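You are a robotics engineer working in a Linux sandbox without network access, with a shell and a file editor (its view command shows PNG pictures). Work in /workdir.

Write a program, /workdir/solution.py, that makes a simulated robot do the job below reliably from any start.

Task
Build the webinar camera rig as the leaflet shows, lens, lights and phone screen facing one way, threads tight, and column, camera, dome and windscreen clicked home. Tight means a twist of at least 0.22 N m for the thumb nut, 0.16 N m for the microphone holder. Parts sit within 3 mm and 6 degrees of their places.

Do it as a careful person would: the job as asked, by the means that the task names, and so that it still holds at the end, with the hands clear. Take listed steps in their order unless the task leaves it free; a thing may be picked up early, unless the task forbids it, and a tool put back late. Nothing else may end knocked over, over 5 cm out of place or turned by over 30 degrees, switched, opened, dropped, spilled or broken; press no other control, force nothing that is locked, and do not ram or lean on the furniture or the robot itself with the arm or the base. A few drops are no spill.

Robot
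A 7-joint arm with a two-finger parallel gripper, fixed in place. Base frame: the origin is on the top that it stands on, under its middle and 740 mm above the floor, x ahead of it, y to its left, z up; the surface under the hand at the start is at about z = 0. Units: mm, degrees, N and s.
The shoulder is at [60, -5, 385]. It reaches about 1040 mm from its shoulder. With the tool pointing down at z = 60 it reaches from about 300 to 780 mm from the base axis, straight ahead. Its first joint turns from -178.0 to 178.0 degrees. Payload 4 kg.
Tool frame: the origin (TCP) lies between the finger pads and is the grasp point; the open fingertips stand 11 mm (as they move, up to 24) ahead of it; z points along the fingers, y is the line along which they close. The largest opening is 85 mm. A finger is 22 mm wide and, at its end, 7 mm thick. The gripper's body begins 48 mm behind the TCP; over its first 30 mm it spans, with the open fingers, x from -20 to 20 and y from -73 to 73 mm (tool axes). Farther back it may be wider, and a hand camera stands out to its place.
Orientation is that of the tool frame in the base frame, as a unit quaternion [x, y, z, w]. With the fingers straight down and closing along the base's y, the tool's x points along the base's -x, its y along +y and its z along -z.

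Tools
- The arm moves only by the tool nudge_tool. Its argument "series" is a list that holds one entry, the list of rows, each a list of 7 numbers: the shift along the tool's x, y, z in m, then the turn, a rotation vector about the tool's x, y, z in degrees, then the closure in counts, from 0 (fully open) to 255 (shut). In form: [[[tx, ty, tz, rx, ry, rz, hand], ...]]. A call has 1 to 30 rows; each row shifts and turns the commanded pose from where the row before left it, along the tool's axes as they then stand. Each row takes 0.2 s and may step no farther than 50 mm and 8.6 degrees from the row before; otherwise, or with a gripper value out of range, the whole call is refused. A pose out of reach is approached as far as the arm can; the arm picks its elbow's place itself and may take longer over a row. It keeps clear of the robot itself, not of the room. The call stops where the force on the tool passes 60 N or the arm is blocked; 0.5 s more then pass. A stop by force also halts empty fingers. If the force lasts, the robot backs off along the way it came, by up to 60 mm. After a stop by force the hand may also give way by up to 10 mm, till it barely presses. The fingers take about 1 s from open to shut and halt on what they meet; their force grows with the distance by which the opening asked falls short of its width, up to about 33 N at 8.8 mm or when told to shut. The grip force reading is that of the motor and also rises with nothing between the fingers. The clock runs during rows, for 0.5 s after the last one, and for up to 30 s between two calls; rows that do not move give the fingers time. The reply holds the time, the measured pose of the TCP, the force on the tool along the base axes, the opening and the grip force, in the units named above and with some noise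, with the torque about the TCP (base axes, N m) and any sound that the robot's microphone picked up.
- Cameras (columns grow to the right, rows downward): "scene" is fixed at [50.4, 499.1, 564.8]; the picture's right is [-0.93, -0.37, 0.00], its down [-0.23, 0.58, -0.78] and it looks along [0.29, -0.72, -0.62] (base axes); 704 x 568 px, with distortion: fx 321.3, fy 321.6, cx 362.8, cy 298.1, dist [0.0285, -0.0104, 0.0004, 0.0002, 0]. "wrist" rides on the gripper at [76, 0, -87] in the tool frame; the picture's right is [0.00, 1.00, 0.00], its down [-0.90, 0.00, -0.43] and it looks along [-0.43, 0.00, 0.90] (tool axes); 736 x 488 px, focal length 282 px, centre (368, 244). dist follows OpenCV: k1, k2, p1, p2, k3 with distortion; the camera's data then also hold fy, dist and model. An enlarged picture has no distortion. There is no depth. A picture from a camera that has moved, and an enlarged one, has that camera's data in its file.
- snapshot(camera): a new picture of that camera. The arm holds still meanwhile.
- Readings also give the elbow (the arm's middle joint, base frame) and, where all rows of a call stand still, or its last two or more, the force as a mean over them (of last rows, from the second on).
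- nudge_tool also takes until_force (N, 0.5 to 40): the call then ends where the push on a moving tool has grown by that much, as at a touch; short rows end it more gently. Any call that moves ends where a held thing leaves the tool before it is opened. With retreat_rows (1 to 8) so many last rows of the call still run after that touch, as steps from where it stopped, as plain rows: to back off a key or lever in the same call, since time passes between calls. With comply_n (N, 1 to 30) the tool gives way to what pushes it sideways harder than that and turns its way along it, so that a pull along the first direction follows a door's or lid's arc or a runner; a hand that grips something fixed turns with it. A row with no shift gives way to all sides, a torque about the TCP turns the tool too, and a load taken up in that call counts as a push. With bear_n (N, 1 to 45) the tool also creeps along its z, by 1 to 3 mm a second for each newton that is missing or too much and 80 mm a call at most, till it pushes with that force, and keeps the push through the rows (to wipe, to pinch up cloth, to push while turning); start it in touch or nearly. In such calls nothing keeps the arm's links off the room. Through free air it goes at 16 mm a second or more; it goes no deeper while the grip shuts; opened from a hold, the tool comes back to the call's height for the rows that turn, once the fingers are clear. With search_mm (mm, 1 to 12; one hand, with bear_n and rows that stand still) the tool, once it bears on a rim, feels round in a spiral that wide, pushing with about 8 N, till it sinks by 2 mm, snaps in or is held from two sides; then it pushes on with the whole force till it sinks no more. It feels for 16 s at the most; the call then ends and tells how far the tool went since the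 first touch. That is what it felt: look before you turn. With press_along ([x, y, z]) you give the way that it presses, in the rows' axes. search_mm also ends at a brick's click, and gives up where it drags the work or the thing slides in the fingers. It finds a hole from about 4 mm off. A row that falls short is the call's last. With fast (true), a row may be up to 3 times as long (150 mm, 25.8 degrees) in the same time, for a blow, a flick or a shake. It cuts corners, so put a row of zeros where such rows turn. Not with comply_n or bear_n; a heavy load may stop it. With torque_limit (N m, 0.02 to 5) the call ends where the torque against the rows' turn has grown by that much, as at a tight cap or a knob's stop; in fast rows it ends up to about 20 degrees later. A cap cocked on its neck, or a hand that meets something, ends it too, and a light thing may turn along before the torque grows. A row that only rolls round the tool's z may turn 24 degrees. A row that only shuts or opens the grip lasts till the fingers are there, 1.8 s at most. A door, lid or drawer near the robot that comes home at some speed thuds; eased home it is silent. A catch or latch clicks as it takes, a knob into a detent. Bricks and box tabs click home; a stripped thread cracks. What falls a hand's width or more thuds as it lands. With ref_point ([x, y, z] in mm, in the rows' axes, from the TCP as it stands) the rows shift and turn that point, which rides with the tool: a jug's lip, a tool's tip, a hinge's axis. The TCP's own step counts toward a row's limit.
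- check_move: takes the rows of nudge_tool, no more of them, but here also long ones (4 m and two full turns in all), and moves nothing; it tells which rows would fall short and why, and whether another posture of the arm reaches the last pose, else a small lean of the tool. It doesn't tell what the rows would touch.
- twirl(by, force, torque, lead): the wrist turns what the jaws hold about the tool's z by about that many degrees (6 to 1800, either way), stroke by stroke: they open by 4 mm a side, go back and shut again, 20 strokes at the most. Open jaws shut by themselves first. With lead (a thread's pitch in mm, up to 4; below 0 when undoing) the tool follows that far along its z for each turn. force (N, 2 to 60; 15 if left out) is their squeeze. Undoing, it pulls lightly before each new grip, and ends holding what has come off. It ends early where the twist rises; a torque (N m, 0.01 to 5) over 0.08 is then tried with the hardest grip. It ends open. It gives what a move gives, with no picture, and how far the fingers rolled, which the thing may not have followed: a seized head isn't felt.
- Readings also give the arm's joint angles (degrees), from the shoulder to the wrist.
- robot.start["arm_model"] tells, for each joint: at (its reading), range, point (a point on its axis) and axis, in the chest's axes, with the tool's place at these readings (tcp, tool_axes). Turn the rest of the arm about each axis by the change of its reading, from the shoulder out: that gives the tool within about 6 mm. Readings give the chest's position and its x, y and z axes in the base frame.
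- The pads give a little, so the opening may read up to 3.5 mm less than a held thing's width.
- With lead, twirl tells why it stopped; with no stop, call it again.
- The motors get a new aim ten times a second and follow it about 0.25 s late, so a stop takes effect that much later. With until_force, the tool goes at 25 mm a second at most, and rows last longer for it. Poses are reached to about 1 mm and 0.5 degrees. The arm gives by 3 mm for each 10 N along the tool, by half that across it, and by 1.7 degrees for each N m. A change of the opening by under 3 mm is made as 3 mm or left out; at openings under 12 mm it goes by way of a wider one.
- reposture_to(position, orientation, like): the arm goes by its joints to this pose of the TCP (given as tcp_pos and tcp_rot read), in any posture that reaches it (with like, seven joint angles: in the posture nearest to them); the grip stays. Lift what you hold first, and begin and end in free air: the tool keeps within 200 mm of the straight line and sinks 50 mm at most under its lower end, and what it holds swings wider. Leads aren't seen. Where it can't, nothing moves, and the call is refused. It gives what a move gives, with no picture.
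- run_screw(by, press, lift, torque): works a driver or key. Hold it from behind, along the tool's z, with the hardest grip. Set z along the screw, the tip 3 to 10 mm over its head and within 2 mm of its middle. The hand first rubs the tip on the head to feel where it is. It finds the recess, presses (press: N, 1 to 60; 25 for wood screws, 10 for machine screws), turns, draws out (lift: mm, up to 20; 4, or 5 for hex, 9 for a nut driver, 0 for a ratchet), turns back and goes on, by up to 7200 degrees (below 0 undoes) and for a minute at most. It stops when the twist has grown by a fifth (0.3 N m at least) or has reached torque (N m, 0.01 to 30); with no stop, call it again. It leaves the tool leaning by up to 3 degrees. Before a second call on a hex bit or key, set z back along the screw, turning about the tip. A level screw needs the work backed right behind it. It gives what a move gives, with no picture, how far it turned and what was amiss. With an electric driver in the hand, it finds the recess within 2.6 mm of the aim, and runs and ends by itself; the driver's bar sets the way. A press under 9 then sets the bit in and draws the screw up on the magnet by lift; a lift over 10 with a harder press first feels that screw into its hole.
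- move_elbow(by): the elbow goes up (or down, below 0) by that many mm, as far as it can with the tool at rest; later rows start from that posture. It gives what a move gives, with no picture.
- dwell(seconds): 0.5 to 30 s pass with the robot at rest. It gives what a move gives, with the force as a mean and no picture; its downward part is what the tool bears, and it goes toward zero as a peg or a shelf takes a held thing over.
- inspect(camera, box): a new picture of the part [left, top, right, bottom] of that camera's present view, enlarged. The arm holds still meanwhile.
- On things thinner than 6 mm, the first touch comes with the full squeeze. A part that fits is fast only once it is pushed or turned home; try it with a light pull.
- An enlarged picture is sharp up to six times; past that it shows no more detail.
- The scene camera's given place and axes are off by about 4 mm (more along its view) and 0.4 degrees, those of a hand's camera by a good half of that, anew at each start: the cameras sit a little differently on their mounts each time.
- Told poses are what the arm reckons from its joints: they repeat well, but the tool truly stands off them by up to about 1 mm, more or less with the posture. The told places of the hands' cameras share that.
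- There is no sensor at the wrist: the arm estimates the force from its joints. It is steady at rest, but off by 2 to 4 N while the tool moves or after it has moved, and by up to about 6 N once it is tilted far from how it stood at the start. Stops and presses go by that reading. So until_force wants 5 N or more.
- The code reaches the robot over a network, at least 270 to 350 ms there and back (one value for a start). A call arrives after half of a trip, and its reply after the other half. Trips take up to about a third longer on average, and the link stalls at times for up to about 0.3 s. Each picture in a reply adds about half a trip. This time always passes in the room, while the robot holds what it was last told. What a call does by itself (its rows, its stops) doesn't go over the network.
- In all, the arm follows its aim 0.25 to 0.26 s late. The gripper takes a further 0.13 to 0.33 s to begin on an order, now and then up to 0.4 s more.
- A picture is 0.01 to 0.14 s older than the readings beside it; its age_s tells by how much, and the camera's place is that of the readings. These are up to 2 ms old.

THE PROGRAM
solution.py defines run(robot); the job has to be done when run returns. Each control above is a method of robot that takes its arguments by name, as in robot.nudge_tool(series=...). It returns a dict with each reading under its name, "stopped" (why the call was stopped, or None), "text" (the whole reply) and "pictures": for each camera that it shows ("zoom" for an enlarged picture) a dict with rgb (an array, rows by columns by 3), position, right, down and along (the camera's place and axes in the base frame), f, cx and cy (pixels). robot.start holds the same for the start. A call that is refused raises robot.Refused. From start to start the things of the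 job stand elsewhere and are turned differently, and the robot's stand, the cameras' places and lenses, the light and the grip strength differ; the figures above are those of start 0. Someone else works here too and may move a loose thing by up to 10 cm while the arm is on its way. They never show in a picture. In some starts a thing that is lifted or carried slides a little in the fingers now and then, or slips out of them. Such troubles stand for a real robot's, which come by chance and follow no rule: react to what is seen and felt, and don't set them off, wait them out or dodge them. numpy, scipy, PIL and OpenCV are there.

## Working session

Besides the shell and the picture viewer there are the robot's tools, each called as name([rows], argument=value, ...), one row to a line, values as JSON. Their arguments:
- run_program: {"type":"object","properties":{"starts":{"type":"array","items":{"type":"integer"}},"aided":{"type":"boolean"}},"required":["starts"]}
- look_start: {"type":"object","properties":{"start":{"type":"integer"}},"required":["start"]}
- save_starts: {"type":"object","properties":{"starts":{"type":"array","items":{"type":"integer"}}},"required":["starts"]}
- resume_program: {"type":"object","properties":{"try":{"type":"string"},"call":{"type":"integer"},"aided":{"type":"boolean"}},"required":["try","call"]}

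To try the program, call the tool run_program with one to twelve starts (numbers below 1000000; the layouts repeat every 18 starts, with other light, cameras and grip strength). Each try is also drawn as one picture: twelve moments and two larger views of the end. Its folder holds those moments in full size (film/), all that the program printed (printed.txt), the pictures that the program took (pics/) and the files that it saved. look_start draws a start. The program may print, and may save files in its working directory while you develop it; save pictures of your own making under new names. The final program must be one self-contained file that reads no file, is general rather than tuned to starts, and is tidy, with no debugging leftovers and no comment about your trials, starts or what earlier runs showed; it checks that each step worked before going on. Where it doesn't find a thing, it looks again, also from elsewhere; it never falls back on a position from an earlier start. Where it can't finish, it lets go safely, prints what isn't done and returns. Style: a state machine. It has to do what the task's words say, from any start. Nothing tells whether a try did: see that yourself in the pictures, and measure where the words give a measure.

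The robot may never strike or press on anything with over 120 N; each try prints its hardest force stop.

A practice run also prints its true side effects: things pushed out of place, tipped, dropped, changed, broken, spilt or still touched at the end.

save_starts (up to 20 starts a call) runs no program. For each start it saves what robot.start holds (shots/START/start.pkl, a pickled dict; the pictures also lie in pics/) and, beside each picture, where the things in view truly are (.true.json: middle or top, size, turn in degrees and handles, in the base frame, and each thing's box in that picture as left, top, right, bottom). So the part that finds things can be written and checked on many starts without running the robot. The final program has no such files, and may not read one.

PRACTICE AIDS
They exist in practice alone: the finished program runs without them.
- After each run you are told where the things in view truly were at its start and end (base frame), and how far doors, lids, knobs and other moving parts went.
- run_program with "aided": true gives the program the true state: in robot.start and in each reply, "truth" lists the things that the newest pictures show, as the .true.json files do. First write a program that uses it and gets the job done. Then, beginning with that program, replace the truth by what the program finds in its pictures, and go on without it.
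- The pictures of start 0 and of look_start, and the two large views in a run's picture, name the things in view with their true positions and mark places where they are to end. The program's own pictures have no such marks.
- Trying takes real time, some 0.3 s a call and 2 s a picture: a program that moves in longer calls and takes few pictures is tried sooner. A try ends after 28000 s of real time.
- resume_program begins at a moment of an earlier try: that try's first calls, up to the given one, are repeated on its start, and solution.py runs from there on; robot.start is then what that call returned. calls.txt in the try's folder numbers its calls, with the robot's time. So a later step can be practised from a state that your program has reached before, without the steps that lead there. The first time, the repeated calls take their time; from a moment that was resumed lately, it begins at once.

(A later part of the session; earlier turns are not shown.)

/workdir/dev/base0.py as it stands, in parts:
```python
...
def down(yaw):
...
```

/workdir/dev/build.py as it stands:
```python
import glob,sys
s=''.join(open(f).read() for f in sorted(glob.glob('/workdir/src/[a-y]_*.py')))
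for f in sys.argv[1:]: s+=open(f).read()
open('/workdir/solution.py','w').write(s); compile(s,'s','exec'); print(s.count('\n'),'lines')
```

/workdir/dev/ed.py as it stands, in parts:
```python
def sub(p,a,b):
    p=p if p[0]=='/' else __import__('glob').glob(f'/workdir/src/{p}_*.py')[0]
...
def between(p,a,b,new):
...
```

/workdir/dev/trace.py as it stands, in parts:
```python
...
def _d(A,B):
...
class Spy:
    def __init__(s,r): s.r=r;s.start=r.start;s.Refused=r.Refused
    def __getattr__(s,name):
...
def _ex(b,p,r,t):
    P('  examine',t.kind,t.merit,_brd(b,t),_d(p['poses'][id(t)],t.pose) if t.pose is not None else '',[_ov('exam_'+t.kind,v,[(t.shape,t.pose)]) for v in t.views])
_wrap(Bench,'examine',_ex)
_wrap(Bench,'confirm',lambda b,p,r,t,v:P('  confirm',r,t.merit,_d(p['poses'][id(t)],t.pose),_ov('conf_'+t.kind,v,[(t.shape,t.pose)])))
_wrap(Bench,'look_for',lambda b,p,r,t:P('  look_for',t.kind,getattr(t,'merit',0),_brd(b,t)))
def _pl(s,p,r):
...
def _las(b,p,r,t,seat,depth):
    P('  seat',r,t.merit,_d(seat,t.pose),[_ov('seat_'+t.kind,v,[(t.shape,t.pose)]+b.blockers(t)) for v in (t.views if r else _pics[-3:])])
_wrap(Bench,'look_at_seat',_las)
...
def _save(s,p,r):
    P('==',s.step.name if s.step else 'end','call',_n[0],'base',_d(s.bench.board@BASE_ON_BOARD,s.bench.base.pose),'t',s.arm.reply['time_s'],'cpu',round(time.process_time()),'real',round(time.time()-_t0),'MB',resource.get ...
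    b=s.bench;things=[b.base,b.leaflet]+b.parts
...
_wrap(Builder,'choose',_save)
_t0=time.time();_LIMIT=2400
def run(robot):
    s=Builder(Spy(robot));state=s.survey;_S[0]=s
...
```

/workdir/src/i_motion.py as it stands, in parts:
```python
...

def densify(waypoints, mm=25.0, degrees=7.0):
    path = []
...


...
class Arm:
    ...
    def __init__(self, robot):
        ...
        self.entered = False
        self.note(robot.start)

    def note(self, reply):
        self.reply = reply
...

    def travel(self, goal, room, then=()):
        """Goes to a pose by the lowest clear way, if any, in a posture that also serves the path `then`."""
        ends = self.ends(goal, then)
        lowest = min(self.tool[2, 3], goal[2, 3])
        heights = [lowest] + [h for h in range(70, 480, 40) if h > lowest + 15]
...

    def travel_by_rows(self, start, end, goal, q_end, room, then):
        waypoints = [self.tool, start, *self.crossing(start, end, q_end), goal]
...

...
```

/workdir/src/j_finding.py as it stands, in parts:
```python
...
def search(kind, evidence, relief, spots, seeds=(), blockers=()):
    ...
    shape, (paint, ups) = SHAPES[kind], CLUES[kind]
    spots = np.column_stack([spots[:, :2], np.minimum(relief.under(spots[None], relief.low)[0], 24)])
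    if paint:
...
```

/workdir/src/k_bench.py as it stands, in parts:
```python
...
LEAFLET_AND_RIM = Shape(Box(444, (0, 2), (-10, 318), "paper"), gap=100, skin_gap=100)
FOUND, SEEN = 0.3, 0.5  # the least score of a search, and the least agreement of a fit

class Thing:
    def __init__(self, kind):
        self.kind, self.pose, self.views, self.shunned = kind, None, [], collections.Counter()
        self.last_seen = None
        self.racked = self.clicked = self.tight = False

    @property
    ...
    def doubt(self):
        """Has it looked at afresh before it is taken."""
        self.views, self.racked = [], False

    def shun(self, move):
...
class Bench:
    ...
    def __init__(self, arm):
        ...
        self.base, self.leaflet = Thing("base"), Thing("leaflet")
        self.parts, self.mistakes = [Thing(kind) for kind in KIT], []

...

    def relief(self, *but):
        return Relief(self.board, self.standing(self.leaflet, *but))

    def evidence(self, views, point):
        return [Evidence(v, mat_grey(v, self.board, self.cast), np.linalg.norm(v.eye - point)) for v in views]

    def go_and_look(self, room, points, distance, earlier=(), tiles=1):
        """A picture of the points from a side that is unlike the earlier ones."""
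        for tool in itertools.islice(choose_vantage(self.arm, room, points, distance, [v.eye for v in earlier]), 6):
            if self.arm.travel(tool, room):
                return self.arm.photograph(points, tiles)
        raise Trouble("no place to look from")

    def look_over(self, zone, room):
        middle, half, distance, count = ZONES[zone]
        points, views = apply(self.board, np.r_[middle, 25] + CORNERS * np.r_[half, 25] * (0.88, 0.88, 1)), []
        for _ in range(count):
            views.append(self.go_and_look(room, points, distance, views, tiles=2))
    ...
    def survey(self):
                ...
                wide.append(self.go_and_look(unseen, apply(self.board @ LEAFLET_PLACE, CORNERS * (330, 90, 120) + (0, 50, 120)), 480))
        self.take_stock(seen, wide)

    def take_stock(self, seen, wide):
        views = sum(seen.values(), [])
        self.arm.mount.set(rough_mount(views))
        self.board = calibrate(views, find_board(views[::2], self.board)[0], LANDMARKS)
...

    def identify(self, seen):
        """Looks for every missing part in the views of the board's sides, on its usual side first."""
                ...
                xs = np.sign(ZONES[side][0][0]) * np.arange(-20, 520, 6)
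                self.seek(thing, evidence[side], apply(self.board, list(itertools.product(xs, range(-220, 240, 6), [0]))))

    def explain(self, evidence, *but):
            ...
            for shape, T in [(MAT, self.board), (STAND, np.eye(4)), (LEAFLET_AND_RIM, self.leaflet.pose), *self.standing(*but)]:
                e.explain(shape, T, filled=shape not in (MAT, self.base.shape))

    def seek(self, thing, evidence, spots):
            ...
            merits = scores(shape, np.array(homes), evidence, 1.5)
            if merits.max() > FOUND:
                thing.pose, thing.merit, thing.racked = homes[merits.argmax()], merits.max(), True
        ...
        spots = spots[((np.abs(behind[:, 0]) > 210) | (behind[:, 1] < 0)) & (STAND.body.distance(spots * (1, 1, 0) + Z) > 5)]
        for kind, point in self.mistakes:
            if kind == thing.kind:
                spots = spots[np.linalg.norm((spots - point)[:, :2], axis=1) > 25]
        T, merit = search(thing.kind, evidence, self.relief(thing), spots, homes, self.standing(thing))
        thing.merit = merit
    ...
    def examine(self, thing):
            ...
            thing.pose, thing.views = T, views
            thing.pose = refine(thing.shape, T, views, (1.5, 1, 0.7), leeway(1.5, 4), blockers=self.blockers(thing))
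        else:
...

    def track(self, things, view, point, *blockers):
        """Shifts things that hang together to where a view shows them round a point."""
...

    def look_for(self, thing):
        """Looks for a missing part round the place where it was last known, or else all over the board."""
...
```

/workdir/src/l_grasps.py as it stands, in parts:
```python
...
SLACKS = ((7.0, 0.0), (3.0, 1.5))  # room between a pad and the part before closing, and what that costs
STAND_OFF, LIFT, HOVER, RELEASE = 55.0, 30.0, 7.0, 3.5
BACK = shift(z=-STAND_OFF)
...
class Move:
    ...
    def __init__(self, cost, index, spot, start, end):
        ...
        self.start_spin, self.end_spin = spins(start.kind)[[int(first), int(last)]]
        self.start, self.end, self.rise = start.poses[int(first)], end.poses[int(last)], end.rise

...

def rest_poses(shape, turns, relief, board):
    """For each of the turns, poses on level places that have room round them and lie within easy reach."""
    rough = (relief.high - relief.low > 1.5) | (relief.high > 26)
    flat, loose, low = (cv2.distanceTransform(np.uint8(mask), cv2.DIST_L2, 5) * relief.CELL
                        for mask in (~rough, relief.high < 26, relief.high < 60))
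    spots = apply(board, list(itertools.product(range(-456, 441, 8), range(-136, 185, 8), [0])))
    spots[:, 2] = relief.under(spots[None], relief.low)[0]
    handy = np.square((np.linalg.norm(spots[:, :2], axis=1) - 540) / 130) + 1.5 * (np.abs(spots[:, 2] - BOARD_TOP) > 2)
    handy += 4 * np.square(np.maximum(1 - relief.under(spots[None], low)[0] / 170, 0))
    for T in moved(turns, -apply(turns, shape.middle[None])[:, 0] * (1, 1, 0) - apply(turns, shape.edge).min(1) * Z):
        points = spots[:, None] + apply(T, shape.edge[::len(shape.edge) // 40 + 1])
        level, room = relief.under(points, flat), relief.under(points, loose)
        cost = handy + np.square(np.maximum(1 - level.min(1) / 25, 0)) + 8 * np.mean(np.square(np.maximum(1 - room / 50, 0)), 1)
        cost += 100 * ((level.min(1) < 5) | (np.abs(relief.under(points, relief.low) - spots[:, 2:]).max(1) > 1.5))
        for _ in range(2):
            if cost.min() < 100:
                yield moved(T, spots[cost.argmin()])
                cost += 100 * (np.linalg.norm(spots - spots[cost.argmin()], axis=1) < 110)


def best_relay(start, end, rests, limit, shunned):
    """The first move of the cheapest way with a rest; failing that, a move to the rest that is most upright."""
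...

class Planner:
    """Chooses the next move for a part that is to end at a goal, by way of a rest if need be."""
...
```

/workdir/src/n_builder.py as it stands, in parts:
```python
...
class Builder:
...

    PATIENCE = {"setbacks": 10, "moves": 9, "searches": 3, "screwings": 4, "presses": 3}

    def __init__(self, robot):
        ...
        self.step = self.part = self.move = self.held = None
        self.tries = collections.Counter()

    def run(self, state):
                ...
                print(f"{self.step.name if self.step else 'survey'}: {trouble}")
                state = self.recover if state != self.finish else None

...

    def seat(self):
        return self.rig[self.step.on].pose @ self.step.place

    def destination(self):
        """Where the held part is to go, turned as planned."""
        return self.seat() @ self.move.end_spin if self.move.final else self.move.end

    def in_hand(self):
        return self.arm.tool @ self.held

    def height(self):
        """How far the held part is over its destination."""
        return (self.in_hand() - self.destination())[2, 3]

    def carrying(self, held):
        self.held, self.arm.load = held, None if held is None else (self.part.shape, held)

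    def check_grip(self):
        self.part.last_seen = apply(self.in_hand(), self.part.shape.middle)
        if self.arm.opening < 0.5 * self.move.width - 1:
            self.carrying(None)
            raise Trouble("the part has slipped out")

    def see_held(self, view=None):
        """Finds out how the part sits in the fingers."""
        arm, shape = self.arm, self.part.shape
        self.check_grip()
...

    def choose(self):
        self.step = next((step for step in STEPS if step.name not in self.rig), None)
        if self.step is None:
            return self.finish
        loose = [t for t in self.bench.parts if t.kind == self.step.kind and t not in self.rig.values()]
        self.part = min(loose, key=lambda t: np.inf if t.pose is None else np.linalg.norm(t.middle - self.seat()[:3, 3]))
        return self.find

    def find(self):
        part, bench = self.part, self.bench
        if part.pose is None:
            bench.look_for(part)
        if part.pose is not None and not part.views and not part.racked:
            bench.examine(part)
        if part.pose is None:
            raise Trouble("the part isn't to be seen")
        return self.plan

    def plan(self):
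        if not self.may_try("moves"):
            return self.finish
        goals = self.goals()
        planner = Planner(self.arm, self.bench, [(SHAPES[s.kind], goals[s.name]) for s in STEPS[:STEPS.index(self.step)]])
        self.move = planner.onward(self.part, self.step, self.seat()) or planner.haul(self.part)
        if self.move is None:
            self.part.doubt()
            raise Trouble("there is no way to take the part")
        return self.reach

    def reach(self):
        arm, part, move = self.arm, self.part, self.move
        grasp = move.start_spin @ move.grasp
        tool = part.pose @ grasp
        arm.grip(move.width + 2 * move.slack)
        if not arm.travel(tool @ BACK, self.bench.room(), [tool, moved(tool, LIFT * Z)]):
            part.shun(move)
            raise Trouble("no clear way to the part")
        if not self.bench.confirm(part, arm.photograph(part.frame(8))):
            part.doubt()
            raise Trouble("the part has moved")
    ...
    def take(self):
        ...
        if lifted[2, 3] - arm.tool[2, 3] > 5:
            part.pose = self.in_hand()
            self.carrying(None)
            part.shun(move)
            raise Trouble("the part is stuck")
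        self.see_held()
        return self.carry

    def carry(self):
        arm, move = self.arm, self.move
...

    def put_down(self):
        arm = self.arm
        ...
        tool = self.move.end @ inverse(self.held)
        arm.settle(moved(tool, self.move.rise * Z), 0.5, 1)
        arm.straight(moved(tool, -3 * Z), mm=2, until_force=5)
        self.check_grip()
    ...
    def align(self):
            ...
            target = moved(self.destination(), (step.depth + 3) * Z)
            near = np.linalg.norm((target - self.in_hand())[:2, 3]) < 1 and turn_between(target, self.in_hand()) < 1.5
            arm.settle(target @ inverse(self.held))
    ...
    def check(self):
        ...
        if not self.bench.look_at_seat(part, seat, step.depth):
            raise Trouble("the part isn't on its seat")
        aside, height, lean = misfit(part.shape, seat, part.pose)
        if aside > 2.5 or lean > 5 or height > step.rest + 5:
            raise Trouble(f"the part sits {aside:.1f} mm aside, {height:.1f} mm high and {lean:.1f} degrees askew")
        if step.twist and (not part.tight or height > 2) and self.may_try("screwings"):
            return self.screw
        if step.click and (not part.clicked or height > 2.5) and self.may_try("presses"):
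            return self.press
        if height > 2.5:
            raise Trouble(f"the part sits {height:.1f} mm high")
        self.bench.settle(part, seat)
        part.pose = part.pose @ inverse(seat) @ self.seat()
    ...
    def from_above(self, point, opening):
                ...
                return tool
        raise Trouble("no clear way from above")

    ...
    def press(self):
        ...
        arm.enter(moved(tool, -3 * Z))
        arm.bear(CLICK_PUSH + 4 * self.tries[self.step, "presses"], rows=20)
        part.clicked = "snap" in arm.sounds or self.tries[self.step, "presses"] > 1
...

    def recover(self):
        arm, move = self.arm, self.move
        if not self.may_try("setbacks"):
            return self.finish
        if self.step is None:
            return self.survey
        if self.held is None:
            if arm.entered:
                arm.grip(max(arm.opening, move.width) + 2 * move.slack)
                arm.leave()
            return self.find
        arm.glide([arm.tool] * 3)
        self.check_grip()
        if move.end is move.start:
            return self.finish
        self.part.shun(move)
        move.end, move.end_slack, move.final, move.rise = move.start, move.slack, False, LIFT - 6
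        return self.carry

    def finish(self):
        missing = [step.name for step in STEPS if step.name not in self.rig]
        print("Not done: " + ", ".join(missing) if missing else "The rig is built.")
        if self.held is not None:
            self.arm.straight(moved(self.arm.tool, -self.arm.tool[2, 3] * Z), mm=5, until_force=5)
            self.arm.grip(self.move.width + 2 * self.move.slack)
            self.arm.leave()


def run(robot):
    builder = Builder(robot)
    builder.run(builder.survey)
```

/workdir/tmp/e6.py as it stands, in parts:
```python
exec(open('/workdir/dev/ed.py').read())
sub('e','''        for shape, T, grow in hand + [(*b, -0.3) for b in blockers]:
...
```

```bash
cd /workdir; cat > tmp/x10.py <<'EOF'
exec(open('/workdir/tmp/x1.py').read())
ims=[]
for n in EX:
    b,L=load_exam(n);seen,wide,_=pickle.load(open(f'/workdir/runs/016_start{n}/survey.pkl','rb'))
    V=[unpk(*x,None) for x in wide if x[1] is None];sh=b.leaflet.shape;line=''
    for v in V:
        ev=b.evidence([v],b.leaflet.middle);t0=time.time()
        T,m=find_leaflet(ev,b.leaflet.pose@inverse(LEAFLET_LEAN),105)
        near=evolve(sh,b.leaflet.pose[None],lambda P,bl:scores(sh,P,ev,bl),[(6,3),(4,2),(4,2)],ON_THE_LEVEL)[1][0]
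        line+=f" [{near:.2f} {m:.2f} d{np.linalg.norm((T-b.leaflet.pose)[:3,3]):.0f} a{turn_between(T,b.leaflet.pose):.0f}]"
    print(n,line,round(time.time()-t0,1));ims.append(cv2.resize(overlay(V[1],[(sh,b.leaflet.pose)]),None,fx=.53,fy=.53,interpolation=cv2.INTER_AREA))
mosaic(ims[:8],4,'/workdir/tmp/a.jpg')
EOF
OMP_NUM_THREADS=1 timeout 300 python3 tmp/x10.py
```

```text
19  [1.51 1.61 d10 a0] [1.38 1.46 d10 a0] [1.50 1.62 d10 a0] 0.1
20  [1.60 1.60 d5 a1] [1.33 1.33 d5 a1] [1.10 1.10 d5 a1] 0.1
23  [1.11 1.11 d3 a1] [1.49 1.49 d2 a0] [1.14 1.14 d4 a0] 0.1
24  [1.32 1.32 d6 a0] [1.25 1.26 d9 a0] [1.30 1.30 d5 a0] 0.1
25  [1.03 1.04 d7 a0] [0.70 0.69 d6 a0] [1.47 1.48 d8 a1] 0.1
28  [1.31 1.31 d5 a1] [1.68 1.68 d5 a1] [1.31 1.31 d5 a0] 0.1
30  [1.52 1.53 d4 a0] [1.56 1.54 d4 a0] [1.18 1.29 d3 a0] 0.1
32  [1.60 1.59 d4 a0] [1.56 1.56 d4 a0] [1.13 1.13 d3 a0] 0.1
33  [1.17 1.20 d8 a0] [1.52 1.56 d8 a0] [1.32 1.35 d7 a0] 0.1
35  [1.35 1.43 d11 a0] [0.97 1.06 d13 a1] [0.78 0.88 d10 a0] 0.1
```

View /workdir/tmp/a.jpg

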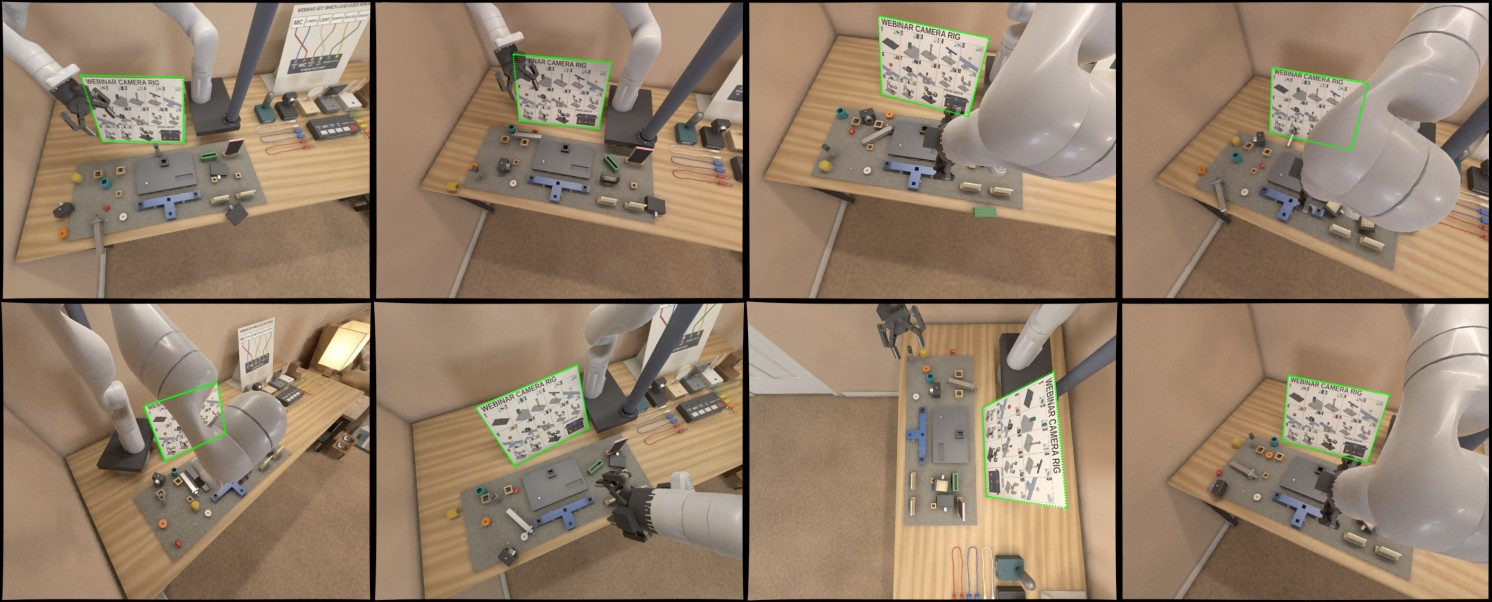

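```bash
cd /workdir; cat > tmp/e7.py <<'EOF'
exec(open('/workdir/dev/ed.py').read())
# ---- bench
sub('k','FOUND, SEEN = 0.3, 0.5  # the least score of a search, and the least agreement of a fit',
 'AT_HOME = 0.3  # the least score of a part in the rack\nGLIMPSED, SEEN = 0.37, 0.47  # the least agreement of a fit from afar and from near\nOVER_ALL_PARTS = 170')
sub('k','''        self.last_seen = None
        self.racked = self.clicked = self.tight = False
''','''        self.last_seen, self.searches = None, 0
        self.racked = self.offered = self.clicked = self.tight = False
''')
sub('k','''        self.views, self.racked = [], False
''','''        self.views, self.racked, self.offered = [], False, False

    def lose(self):
        self.pose, self.last_seen = None, self.middle
''')
between('k','    def relief(self','    def evidence(','''    def relief(self, thing, level):
        """The relief of all else that reaches down to some height."""
        others = self.standing(self.leaflet, thing)
        return Relief(self.board, [(shape, T) for shape, T in others if apply(T, shape.box())[:, 2].min() < level])

''')
between('k','    def go_and_look(','    def look_over','''    def go_and_look(self, room, points, distance, earlier=(), tiles=1):
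        """A picture of the points from a side that is unlike the earlier ones."""
        floor = OVER_ALL_PARTS if any(t.pose is None for t in self.parts) else 0
        for farther, steepest in ((1, 50), (1.3, 65), (1.7, 65)):
            tools = choose_vantage(self.arm, room, points, farther * distance, [v.eye for v in earlier], steepest)
            for tool in itertools.islice(tools, 5):
                if self.arm.travel(tool, room, floor=floor):
                    return self.arm.photograph(points, tiles)
        raise NoWay("no place to look from")

''')
sub('k','''        self.take_stock(seen, wide)

''','''        self.take_stock(seen, wide)
        if any(t.pose is None for t in self.parts):
            self.look_everywhere()

''')
sub('k','''    def identify(self, seen):''','''    def follow_leaflet(self):
        shape, before = self.leaflet.shape, self.leaflet.pose
        evidence = self.evidence([self.scene()], self.leaflet.middle)
        T, merit = find_leaflet(evidence, before @ inverse(LEAFLET_LEAN), 105)
        far = np.linalg.norm(apply(T, shape.box()) - self.leaflet.frame(0), axis=1).max() > 25
        if far and merit > max(0.8, scores(shape, before[None], evidence, 6)[0] + 0.25):
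            self.leaflet.pose = T

    def identify(self, seen):''')
sub('k','''                self.seek(thing, evidence[side], apply(self.board, list(itertools.product(xs, range(-220, 240, 6), [0]))))
''','''                spots = apply(self.board, list(itertools.product(xs, range(-220, 240, 6), [0])))
                if thing.last_seen is not None and thing.searches % 2:
                    spots = spots[np.linalg.norm((spots - thing.last_seen)[:, :2], axis=1) > 30]
                self.seek(thing, evidence[side], spots)
''')
sub('k','e.explain(shape, T, filled=shape not in (MAT, self.base.shape))','''flat = shape in (MAT, self.base.shape) or (shape is SHAPES["crossbar"] and T[2, 3] > 100)
                e.explain(shape, T, filled=not flat)''')
sub('k','if merits.max() > FOUND:','if merits.max() > AT_HOME:')
between('k','''        for kind, point in self.mistakes:''','''    def track(''','''        levels = [40] + [400] * any(t.pose is not None and t.pose[2, 3] > 100 for t in self.parts)
        T, thing.merit = max((search(thing.kind, evidence, self.relief(thing, level), spots, homes, self.standing(thing))
                              for level in levels), key=lambda found: found[1])
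        for e in evidence:
            e.forget()
        if thing.merit > GLIMPSED:
            thing.pose = T

    def examine(self, thing):
        """Looks at a loose part from two or three sides and fits it afresh; it counts as lost if it isn't there."""
        room, guess, frame, views = self.room(), thing.pose, thing.frame(22), []
        relief, middle = self.relief(thing, max(thing.middle[2], 40)), thing.middle
        spots = middle + np.array(list(itertools.product(range(-20, 21, 4), range(-20, 21, 4), [0])))
        try:
            while len(views) < 3:
                views.append(self.go_and_look(room, frame, 190 + thing.shape.radius, views))
                if len(views) > 1:
                    evidence = self.evidence(views, middle)
                    self.explain(evidence, thing)
                    T, thing.merit = search(thing.kind, evidence, relief, spots, [guess], self.standing(thing))
                    if not GLIMPSED < thing.merit < SEEN + 0.08:
                        break
            if thing.merit > SEEN:
                thing.pose, thing.views = T, views
        finally:
            if not thing.views:
                thing.lose()

    def confirm(self, thing, view):
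        """Whether a new view shows the part where it was; its pose gains from that view."""
        others = self.standing(thing)
        T = refine(thing.shape, thing.pose, [view], (3, 2, 1), leeway(1.5, 3), blockers=others)
        thing.merit = agreement(thing.shape, T, [view], others)
        if thing.merit < GLIMPSED or np.linalg.norm(apply(T, thing.shape.middle) - thing.middle) > 4:
            return False
        thing.views = thing.views[-2:] + [view]
        thing.pose = refine(thing.shape, T, thing.views + [view], (1.5, 1, 0.7), leeway(1, 2), thing.pose, others)
        return True

''')
sub('k','self.blockers(thing)','self.standing(thing)')
sub('k','        self.parts, self.mistakes = [Thing(kind) for kind in KIT], []','        self.parts = [Thing(kind) for kind in KIT]')
between('k','    def look_for(',None,'''    def look_everywhere(self):
        room = self.room()
        seen = {zone: self.look_over(zone, room) for zone in ZONES}
        self.identify({side: seen[side] + seen["middle"] for side in ("left", "right")})

    def look_for(self, thing):
        """Looks for a missing part round the place where it was last known, then all over the board."""
        thing.searches += 1
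        self.follow_leaflet()
        if thing.last_seen is not None and thing.searches % 3:
            room, near, views = self.room(), np.r_[thing.last_seen[:2], 20], []
            for _ in range(3):
                views.append(self.go_and_look(room, near + CORNERS * (120, 120, 20), 380, views, tiles=2))
            spots = near + np.array(list(itertools.product(range(-135, 136, 5), range(-135, 136, 5), [0])))
            self.seek(thing, self.evidence(views, near), spots)
        if thing.pose is None:
            self.look_everywhere()
''')
sub('j','np.minimum(relief.under(spots[None], relief.low)[0], 24)])','relief.under(spots[None], relief.low)[0]])')
sub('j','''relief.under(spots[None], relief.low)[0]])
''','''relief.under(spots[None], relief.low)[0]])
    spots[(spots[:, 2] > 24) & (spots[:, 2] < 140), 2] = 24
''')
# ---- motion
sub('i','''def densify(''','''class NoWay(Trouble):
    """The arm finds no way from where it is."""


def densify(''')
sub('i','''        self.note(robot.start)
''','''        self.note(robot.start)
        self.home = self.tool
''')
sub('i','def travel(self, goal, room, then=()):','def travel(self, goal, room, then=(), floor=0):')
sub('i','lowest = min(self.tool[2, 3], goal[2, 3])','lowest = max(min(self.tool[2, 3], goal[2, 3]), floor)')
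sub('i','''    def travel_by_rows(''','''    def withdraw(self, room):
        """Goes back to where the arm began, high over everything."""
        for _ in range(3):
            if self.travel(self.home, room, floor=OVER_ALL_PARTS):
                break
            self.straight(self.raised(self.tool @ shift(z=-15), self.tool[2, 3] + 40, 15), until_force=8)

    def travel_by_rows(''')
# ---- planner
between('l','def rest_poses','def best_relay','''def rest_poses(shape, turns, relief, board):
    """For each of the turns, poses on level places that have room round them and lie within easy reach."""
    rough = (relief.high - relief.low > 1.5) | (relief.high > 26)
    flat, loose, low = (cv2.distanceTransform(np.uint8(mask), cv2.DIST_L2, 5) * relief.CELL
                        for mask in (~rough, relief.high < 26, relief.high < 60))
    spots = apply(board, list(itertools.product(range(-456, 441, 8), range(-136, 185, 8), [0])))
    spots[:, 2] = relief.under(spots[None], relief.low)[0]
    handy = np.square((np.linalg.norm(spots[:, :2], axis=1) - 540) / 130) + 1.5 * (np.abs(spots[:, 2] - BOARD_TOP) > 2)
    handy += 4 * np.square(np.maximum(1 - relief.under(spots[None], low)[0] / 170, 0))
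    for T in moved(turns, -apply(turns, shape.middle[None])[:, 0] * (1, 1, 0) - apply(turns, shape.edge).min(1) * Z):
        points = spots[:, None] + apply(T, shape.edge[::len(shape.edge) // 40 + 1])
        level, room = relief.under(points, flat), relief.under(points, loose)
        cost = handy + np.square(np.maximum(1 - level.min(1) / 25, 0)) + 8 * np.mean(np.square(np.maximum(1 - room / 50, 0)), 1)
        cost += 100 * ((level.min(1) < 5) | (np.abs(relief.under(points, relief.low) - spots[:, 2:]).max(1) > 1.5))
        for _ in range(2):
            if cost.min() < 100:
                yield moved(T, spots[cost.argmin()])
                cost += 100 * (np.linalg.norm(spots - spots[cost.argmin()], axis=1) < 110)


''')
between('l','class Planner:',None,'''KEEP_FREE = Shape(Box(280, 180, (0, 90), "any"), gap=6, skin_gap=6)


class Planner:
    """Chooses the next move for a part that is to end on a seat, by way of a rest if need be.

    `coming` lists what will be built in before this part, as shapes and poses.
    """

    def __init__(self, arm, bench, part, step, seat, coming):
        self.arm, self.bench, self.part, self.step, self.goal, self.coming = arm, bench, part, step, seat, coming

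    def room(self, later=False, *ignored):
        return Room(self.bench.board, self.bench.standing(self.part, *ignored) + later * self.coming)

    def start(self, room, askew=False):
        return Site(self.part.kind, self.part.pose, LIFT, room, self.arm, askew=askew)

    def seat(self, room):
        step = self.step
        lowest = 0 if step.click else max(step.rest, 1)
        return Site(step.kind, moved(self.goal, lowest * Z), step.depth + HOVER - lowest, room, self.arm, ((RELEASE, 0),))

    def rest_poses(self, turns):
        bench = self.bench
        things = bench.standing(self.part) + [(KEEP_FREE, bench.base.pose)] * bool(self.coming) + self.coming
        return list(rest_poses(self.part.shape, turns, Relief(bench.board, things), bench.board))

    def rests(self, turns, room, askew=False):
        return [Site(self.part.kind, T, REST_RISE, room, self.arm, askew=askew) for T in self.rest_poses(turns)]

    def lying(self):
        return standings(RESTS[self.part.kind], 30, self.part.shape.round)

    def onward(self):
        room = self.room()
        start, end = self.start(room), self.seat(room)
        direct = best_move(start, end, shunned=self.part.shunned)
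        if direct:
            direct.final = True
        if (direct and direct.cost < end.bounds.min() + 7) or np.isinf(start.bounds.min() + end.bounds.min()):
            return direct
        rests = self.rests(self.lying(), room)
        return best_relay(start, end, rests, direct.cost - 3 if direct else 70, self.part.shunned) or direct

    def clear_away(self):
        """A move to a rest where the part is in nobody's way until its turn."""
        start, later = self.start(self.room()), self.room(later=True)
        if np.isfinite(start.bounds.min()):
            return best_relay(start, self.seat(later), self.rests(self.lying(), later), 70, self.part.shunned)

    def haul(self):
        """A move that brings a part, lying as it does, to where there is more room."""
        room, best = self.room(), None
        start = self.start(room, askew=True)
        for rest in self.rests(turn(Z, np.arange(-60, 61, 30)) @ pose(self.part.pose[:3, :3]), self.room(later=True), askew=True):
            best = best_move(start, rest, best.cost if best else 45) or best
        if best:
            best.askew = True
        return best

    def will_be_in_the_way(self):
        """Whether the part lies on the base, or where the rig will make it hard to take."""
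        base = self.bench.base
        points = apply(inverse(base.pose) @ self.part.pose, self.part.shape.cloud)
        gap = np.max(np.abs(points[:, :2]) - base.shape.high[:2], 1).min()
        if not 0 < gap < 70:
            return gap <= 0
        now, later = (self.start(self.room(later)).bounds.min() for later in (False, True))
        return later > now + 4

    def hindrance(self, others):
        """The one of the other parts that leaves the most room round this one or its seat, once it is gone."""
        def trouble(*ignored):
            room = self.room(False, *ignored)
            return sum(min(site.bounds.min(), 50) for site in (self.start(room), self.seat(room)))

        near = [t for t in others if min(np.linalg.norm(t.middle - p) for p in (self.part.middle, self.goal[:3, 3])) < 170]
        troubles = [trouble(t) for t in near]
        if near and min(troubles) < trouble() - 3:
            return near[np.argmin(troubles)]

    def placings(self, held, poses, slack, extra=0.0):
        """Those of the poses at which the hand has room with the part as it is held, the handiest first."""
        arm, room, tools = self.arm, self.room(), poses @ inverse(held)
        boxes = hand_boxes(round(arm.opening), min(round(arm.opening + 2 * slack), FULL_OPENING), sweep=STAND_OFF)
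        drops = np.maximum(1 - room.hand_gaps(tools, boxes), 0)
        postures, costs = arm.kin.postures(moved(tools, drops[:, None] * Z))
        costs = np.min(costs + np.abs(postures - arm.q).max(2) / 150, 1) + np.square(angle(tools[:, :3, 2], -Z) / 55)
        costs += drops / 2 + extra
        for k in np.argsort(costs)[:min(np.isfinite(costs).sum(), 60)]:
            if room.hand_gap(moved(tools[k], drops[k] * Z), boxes, 3) > 0.5:
                yield moved(poses[k], drops[k] * Z)

    def set_downs(self, held, slack):
        """Poses at which to be rid of the held part: where it lies firmly, or else with the fingers straight down."""
        firm = (np.reshape(self.rest_poses(self.lying()), (-1, 1, 4, 4)) @ spins(self.part.kind)).reshape(-1, 4, 4)
        anyhow = np.reshape(self.rest_poses(turn(Z, np.arange(0, 360, 45)) @ turn(Y, 180) @ pose(held[:3, :3])), (-1, 4, 4))
        return self.placings(held, np.concatenate([firm, anyhow]), slack, np.repeat([0, 6], [len(firm), len(anyhow)]))
''')
sub('l','STAND_OFF, LIFT, HOVER, RELEASE = 55.0, 30.0, 7.0, 3.5','STAND_OFF, LIFT, HOVER, REST_RISE, RELEASE = 55.0, 30.0, 7.0, 12.0, 3.5')
sub('l','self.start, self.end, self.rise = start.poses[int(first)], end.poses[int(last)], end.rise','self.start, self.end = start.poses[int(first)], end.poses[int(last)]')
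# ---- builder
between('n','    PATIENCE =','    def __init__','''    PATIENCE = {"setbacks": 12, "moves": 12, "clearings": 2, "aims": 6, "searches": 3, "screwings": 4, "presses": 3}

''')
sub('n','''        self.tries = collections.Counter()
''','''        self.clearing = self.stuck = False
        self.tries = collections.Counter()
''')
sub('n','''                state = self.recover if''','''                self.stuck = isinstance(trouble, NoWay)
                state = self.recover if''')
between('n','    def seat(self):','    def destination','''    def seat(self):
        return self.goals()[self.step.name]

    def loose(self):
        return [t for t in self.bench.parts if t not in self.rig.values()]

    def planner(self, part, step):
        goals = self.goals()
        coming = [(SHAPES[s.kind], goals[s.name]) for s in STEPS[:STEPS.index(step)] if s.name not in self.rig]
        return Planner(self.arm, self.bench, part, step, goals[step.name], coming)

    def turn_of(self, part):
        """The last step that is still to come for a part of this kind."""
        return [step for step in STEPS if step.kind == part.kind and step.name not in self.rig][-1]

    def bystanders(self):
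        """The loose parts that may be put out of the way."""
        return [t for t in self.loose() if t is not self.part and t.pose is not None and not t.racked
                and self.tries[self.turn_of(t), "clearings"] < self.PATIENCE["clearings"]]

    def clear(self, part):
        self.part, self.step, self.clearing = part, self.turn_of(part), True
        self.may_try("clearings")
        return self.find

''')
between('n','    def choose(self):','    def reach(self):','''    def choose(self):
        self.step, self.clearing = next((step for step in STEPS if step.name not in self.rig), None), False
        if self.step is None:
            return self.finish
        self.part = min((t for t in self.loose() if t.kind == self.step.kind),
                        key=lambda t: np.inf if t.pose is None else np.linalg.norm(t.middle - self.seat()[:3, 3]))
        for other in self.bystanders():
            if self.planner(other, self.turn_of(other)).will_be_in_the_way():
                return self.clear(other)
        return self.find

    def find(self):
        part, bench = self.part, self.bench
        if part.pose is None:
            bench.look_for(part)
        if part.pose is not None and not part.views and not part.racked:
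            bench.examine(part)
        if part.pose is None:
            raise Trouble("the part isn't to be seen")
        part.searches = 0
        return self.plan

    def plan(self):
        if not self.may_try("moves"):
            return self.finish
        self.bench.follow_leaflet()
        planner = self.planner(self.part, self.step)
        self.move = planner.clear_away() if self.clearing else planner.onward()
        if self.move is None and not self.clearing and (other := planner.hindrance(self.bystanders())):
            return self.clear(other)
        self.move = self.move or planner.haul()
        if self.move is None and self.clearing:
            return self.choose
        if self.move is None:
            self.part.doubt()
            raise Trouble("there is no way to take the part")
        return self.reach

''')
sub('n','raise Trouble("no clear way to the part")','raise NoWay("no clear way to the part")')
sub('n','raise Trouble("no clear way from above")','raise NoWay("no clear way from above")')
between('n','    def carry(self):','    def put_down','''    def bring(self, goal, rise):
        """Takes the held part to some height over a pose, if there is a way."""
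        tool = goal @ inverse(self.held)
        return self.arm.travel(moved(tool, (rise + 6) * Z), self.bench.room(), [tool, tool @ BACK])

    def carry(self):
        """Goes to the planned place, with the part turned as planned or in any other way that is as good."""
        move, planner = self.move, self.planner(self.part, self.step)
        clear = self.step.rest + 3 if move.final else 1
        poses = moved(self.destination(), clear * Z) @ spins(self.part.kind)
        for T in itertools.islice(planner.placings(self.held, poses, move.end_slack, 1.5 * (np.arange(len(poses)) > 0)), 4):
            T = moved(T, -clear * Z)
            if self.bring(T, self.step.depth + HOVER if move.final else REST_RISE):
                move.end, move.end_spin = T, pose(self.seat()[:3, :3].T @ T[:3, :3])
                return self.align if move.final else self.put_down
        raise Trouble("no clear way with the part")

    def set_down(self):
        """Goes to some free place with a part that can't get where it was meant to."""
        move = self.move
        self.part.shun(move)
        self.see_held()
        move.final, move.end_slack = False, 5
        for move.end in itertools.islice(self.planner(self.part, self.step).set_downs(self.held, move.end_slack), 8):
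            if self.bring(move.end, REST_RISE):
                return self.put_down
        raise NoWay("no place to put the part down")

    def swerves(self, tool):
        """Whether a pose is too far from the tool's to go there without planning the way."""
        return np.linalg.norm((tool - self.arm.tool)[:2, 3]) > 12 or turn_between(tool, self.arm.tool) > 10

''')
sub('n','''        arm.settle(moved(tool, self.move.rise * Z), 0.5, 1)
''','''        if self.swerves(tool):
            return self.carry if self.may_try("aims") else self.finish
        arm.settle(moved(tool, REST_RISE * Z), 0.5, 1)
''')
sub('n','''            near = np.linalg.norm((target - self''','''            if self.swerves(target @ inverse(self.held)):
                return self.carry if self.may_try("aims") else self.set_down
            near = np.linalg.norm((target - self''')
sub('n','''        part.pose = self.in_hand()
        self.carrying(None)
        arm.grip(self.move.width + 2 * self.move.end_slack)
        arm.leave()
        return self.check if self.move.final else self.find
''','''        part.pose, part.offered = self.in_hand(), self.move.final
        self.carrying(None)
        arm.grip(self.move.width + 2 * self.move.end_slack)
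        arm.leave()
        return self.check if self.move.final else self.choose if self.clearing else self.find
''')
sub('n','''            raise Trouble("the part isn't on its seat")
        aside, height, lean = misfit(part.shape, seat, part.pose)
        if aside > 2.5 or lean > 5 or height > step.rest + 5:
            raise Trouble(f"the part sits {aside:.1f} mm aside, {height:.1f} mm high and {lean:.1f} degrees askew")
        if step.twist and (not part.tight or height > 2) and self.may_try("screwings"):
            return self.screw
        if step.click and (not part.clicked or height > 2.5) and self.may_try("presses"):
            return self.press
        if height > 2.5:
            raise Trouble(f"the part sits {height:.1f} mm high")
''','''            part.doubt()
            raise Trouble("the part isn't on its seat")
        aside, height, lean = misfit(part.shape, seat, part.pose)
        entered = aside < 2.5 and lean < 5 and height < max(step.rest + 5, step.depth - 4)
        if entered and step.twist and (not part.tight or height > 2.2) and self.may_try("screwings"):
            return self.screw
        if entered and not step.twist and (height > 2.5 or step.click > part.clicked) and self.may_try("presses"):
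            return self.press
        if not entered or height > 2.5:
            part.offered = False
            raise Trouble(f"the part sits {aside:.1f} mm aside, {height:.1f} mm high and {lean:.1f} degrees askew")
''')
sub('n','''        arm.bear(CLICK_PUSH + 4 * self.tries[self.step, "presses"], rows=20)''','''        arm.bear((CLICK_PUSH if self.step.click else PLAIN_PUSH) + 4 * self.tries[self.step, "presses"], rows=20)''')
between('n','    def recover(self):','def run(robot)','''    def recover(self):
        arm = self.arm
        if not self.may_try("setbacks"):
            return self.finish
        if self.held is not None:
            arm.glide([arm.tool] * 3)
            self.check_grip()
        elif arm.entered:
            arm.grip(max(arm.opening, self.move.width) + 2 * self.move.slack)
            arm.leave()
        if self.step is None:
            return self.survey
        if self.stuck:
            arm.withdraw(self.bench.room())
        return self.set_down if self.held is not None else self.check if self.part.offered else self.find

    def finish(self):
        arm, missing = self.arm, [step.name for step in STEPS if step.name not in self.rig]
        print("Not done: " + ", ".join(missing) if missing else "The rig is built.")
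        if self.held is not None:
            arm.straight(moved(arm.tool, -arm.tool[2, 3] * Z), mm=5, until_force=5)
            self.carrying(None)
            arm.grip(self.move.width + 2 * self.move.slack)
        if arm.entered:
            arm.leave()
        if self.bench.base.pose is not None:
            arm.withdraw(self.bench.room())


''')
sub('n','''        self.part.last_seen = apply(self.in_hand(), self.part.shape.middle)
        if self.arm.opening < 0.5 * self.move.width - 1:
            self.carrying(None)
''','''        self.part.last_seen = apply(self.in_hand(), self.part.shape.middle)
        if self.arm.opening < 0.5 * self.move.width - 1:
            self.carrying(None)
            self.arm.entered = False
''')
sub('/workdir/dev/trace.py','[(t.shape,t.pose)]+b.blockers(t))','[(t.shape,t.pose)])')
sub('/workdir/dev/trace.py',"P('==',s.step.name if s.step else 'end',","P('==',('clear ' if s.clearing else '')+(s.step.name if s.step else 'end'),")
sub('/workdir/dev/trace.py',"_wrap(Bench,'look_for',","_wrap(Bench,'follow_leaflet',lambda b,p,r:_lf.append(b.leaflet.pose) or len(_lf)>1 and _lf[-2] is not _lf[-1] and P('  LEAFLET moved',_d(*_lf[-2:])));_lf=[]\n_wrap(Bench,'look_for',")
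sub('/workdir/dev/trace.py',"_LIMIT=2400","_LIMIT=4200")
EOF
python3 tmp/e7.py; cat > tmp/p1.py <<'EOF'
exec(open('/workdir/tmp/fake.py').read())
only=sys.argv[2].split(',') if len(sys.argv)>2 else None
def d(m): return f"{m.cost:.0f}({angle((m.start@m.grasp)[:3,2],-Z):.0f}>{angle((m.end@m.grasp)[:3,2],-Z):.0f})"
for n in eval(sys.argv[1]):
    f=Fake(n);B=Builder(f);b=B.bench;b.board,b.leaflet.pose,P=pickle.load(open(f'data/st{n}.pkl','rb'));b.base.pose=b.board@BASE_ON_BOARD
    b.follow_leaflet=lambda:None
    for t,(k,T) in zip(b.parts,P): t.pose=T;t.racked=k in RACKED
    line=f'{n}: ';t0=time.time();st=B.choose;last=None
    while st!=B.finish:
        if st==B.choose:
            st=st()
            if B.step and only and not B.clearing and B.step.kind not in only: B.part.pose=B.seat();B.rig[B.step.name]=B.part;st=B.choose
        elif st==B.find:
            if last is not B.part: line+=' '+'CLEAR-'*B.clearing+B.part.kind[:4]+' ';last=B.part
            try: st=B.plan()
            except Trouble: line+='**FAIL**';B.part.pose=B.seat();B.rig[B.step.name]=B.part;st=B.choose
        elif st==B.reach:
            m=B.move;line+=d(m)
            if m.final: B.part.pose=B.seat();B.rig[B.step.name]=B.part;st=B.choose
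            else: line+='rH'[m.askew]+f'{angle(m.end[:3,2],Z):.0f}+';B.part.pose=m.end;st=B.choose if B.clearing else B.find
    print(line,round(time.time()-t0),'**GAVE UP' if B.step else '',flush=True)
EOF
export OMP_NUM_THREADS=1; (timeout 570 python3 tmp/p1.py "[5,16,1,11,0,2,3,4,6]" & timeout 570 python3 tmp/p1.py "[7,8,9,10,12,13,14,15,17]"; wait)
```

```text
5:  CLEAR-ligh 3(13>15)r90+ CLEAR-colu 4(4>4)r86+ hold 1(0>0) colu 4(26>60) cros 11(0>0) wash 7(0>0) nut 3(1>0) came 2(1>0) dome 10(5>90) ligh 3(45>45) ligh 3(15>15)r90+3(45>45) diff 2(0>0) diff 3(0>0) crad 2(1>0)r90+5(45>45) micr 2(30>30) phon 5(45>45) wind 2(15>15) 102 
7:  hold 2(30>30) colu 6(11>75) cros 10(30>30) wash 7(0>0) nut 3(1>0) came 5(30>30) dome 9(3>90) ligh 4(7>30)r90+3(45>45) ligh 4(8>15)r90+3(45>45) diff 3(0>0) diff 4(15>15) crad 3(30>30) micr 2(30>30) phon 7(15>15) wind 1(1>0) 117 
8:  hold 1(15>15) colu 5(27>60) cros 10(30>30) wash 7(0>0) nut 3(16>15) came 3(43>45) dome 10(15>75) ligh 16(57>30)r90+6(60>30) ligh 4(1>0)r90+3(45>45) diff 3(0>0) diff 4(15>15) crad 10(23>23)H12+3(20>30) micr 3(30>30) phon 7(15>15) wind 2(13>15) 207 
16:  CLEAR-dome 9(47>30)r0+ CLEAR-crad 4(45>45)r0+ hold 2(30>30) colu 3(1>4)r86+4(41>45) cros 10(15>15) wash 7(0>0) nut 2(3>0) came 1(0>0) dome 3(0>0) ligh 3(3>30) ligh 2(0>0)r90+8(30>60)r90+4(45>45) diff 2(0>0) diff 3(0>0) crad 3(30>30) micr 4(0>0) phon 5(45>45) wind 1(15>15) 243 
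```

```bash
cd /workdir && python3 dev/build.py dev/trace.py && wc -l src/*.py solution.py
```

```text
2685 lines
    95 src/a_geometry.py
   244 src/b_solids.py
    60 src/c_parts.py
    52 src/d_hand.py
   256 src/e_views.py
   197 src/f_search.py
    96 src/g_arm.py
    73 src/h_room.py
   310 src/i_motion.py
   176 src/j_finding.py
   250 src/k_bench.py
   386 src/l_grasps.py
    34 src/m_steps.py
   356 src/n_builder.py
  2685 solution.py
  5270 total
```

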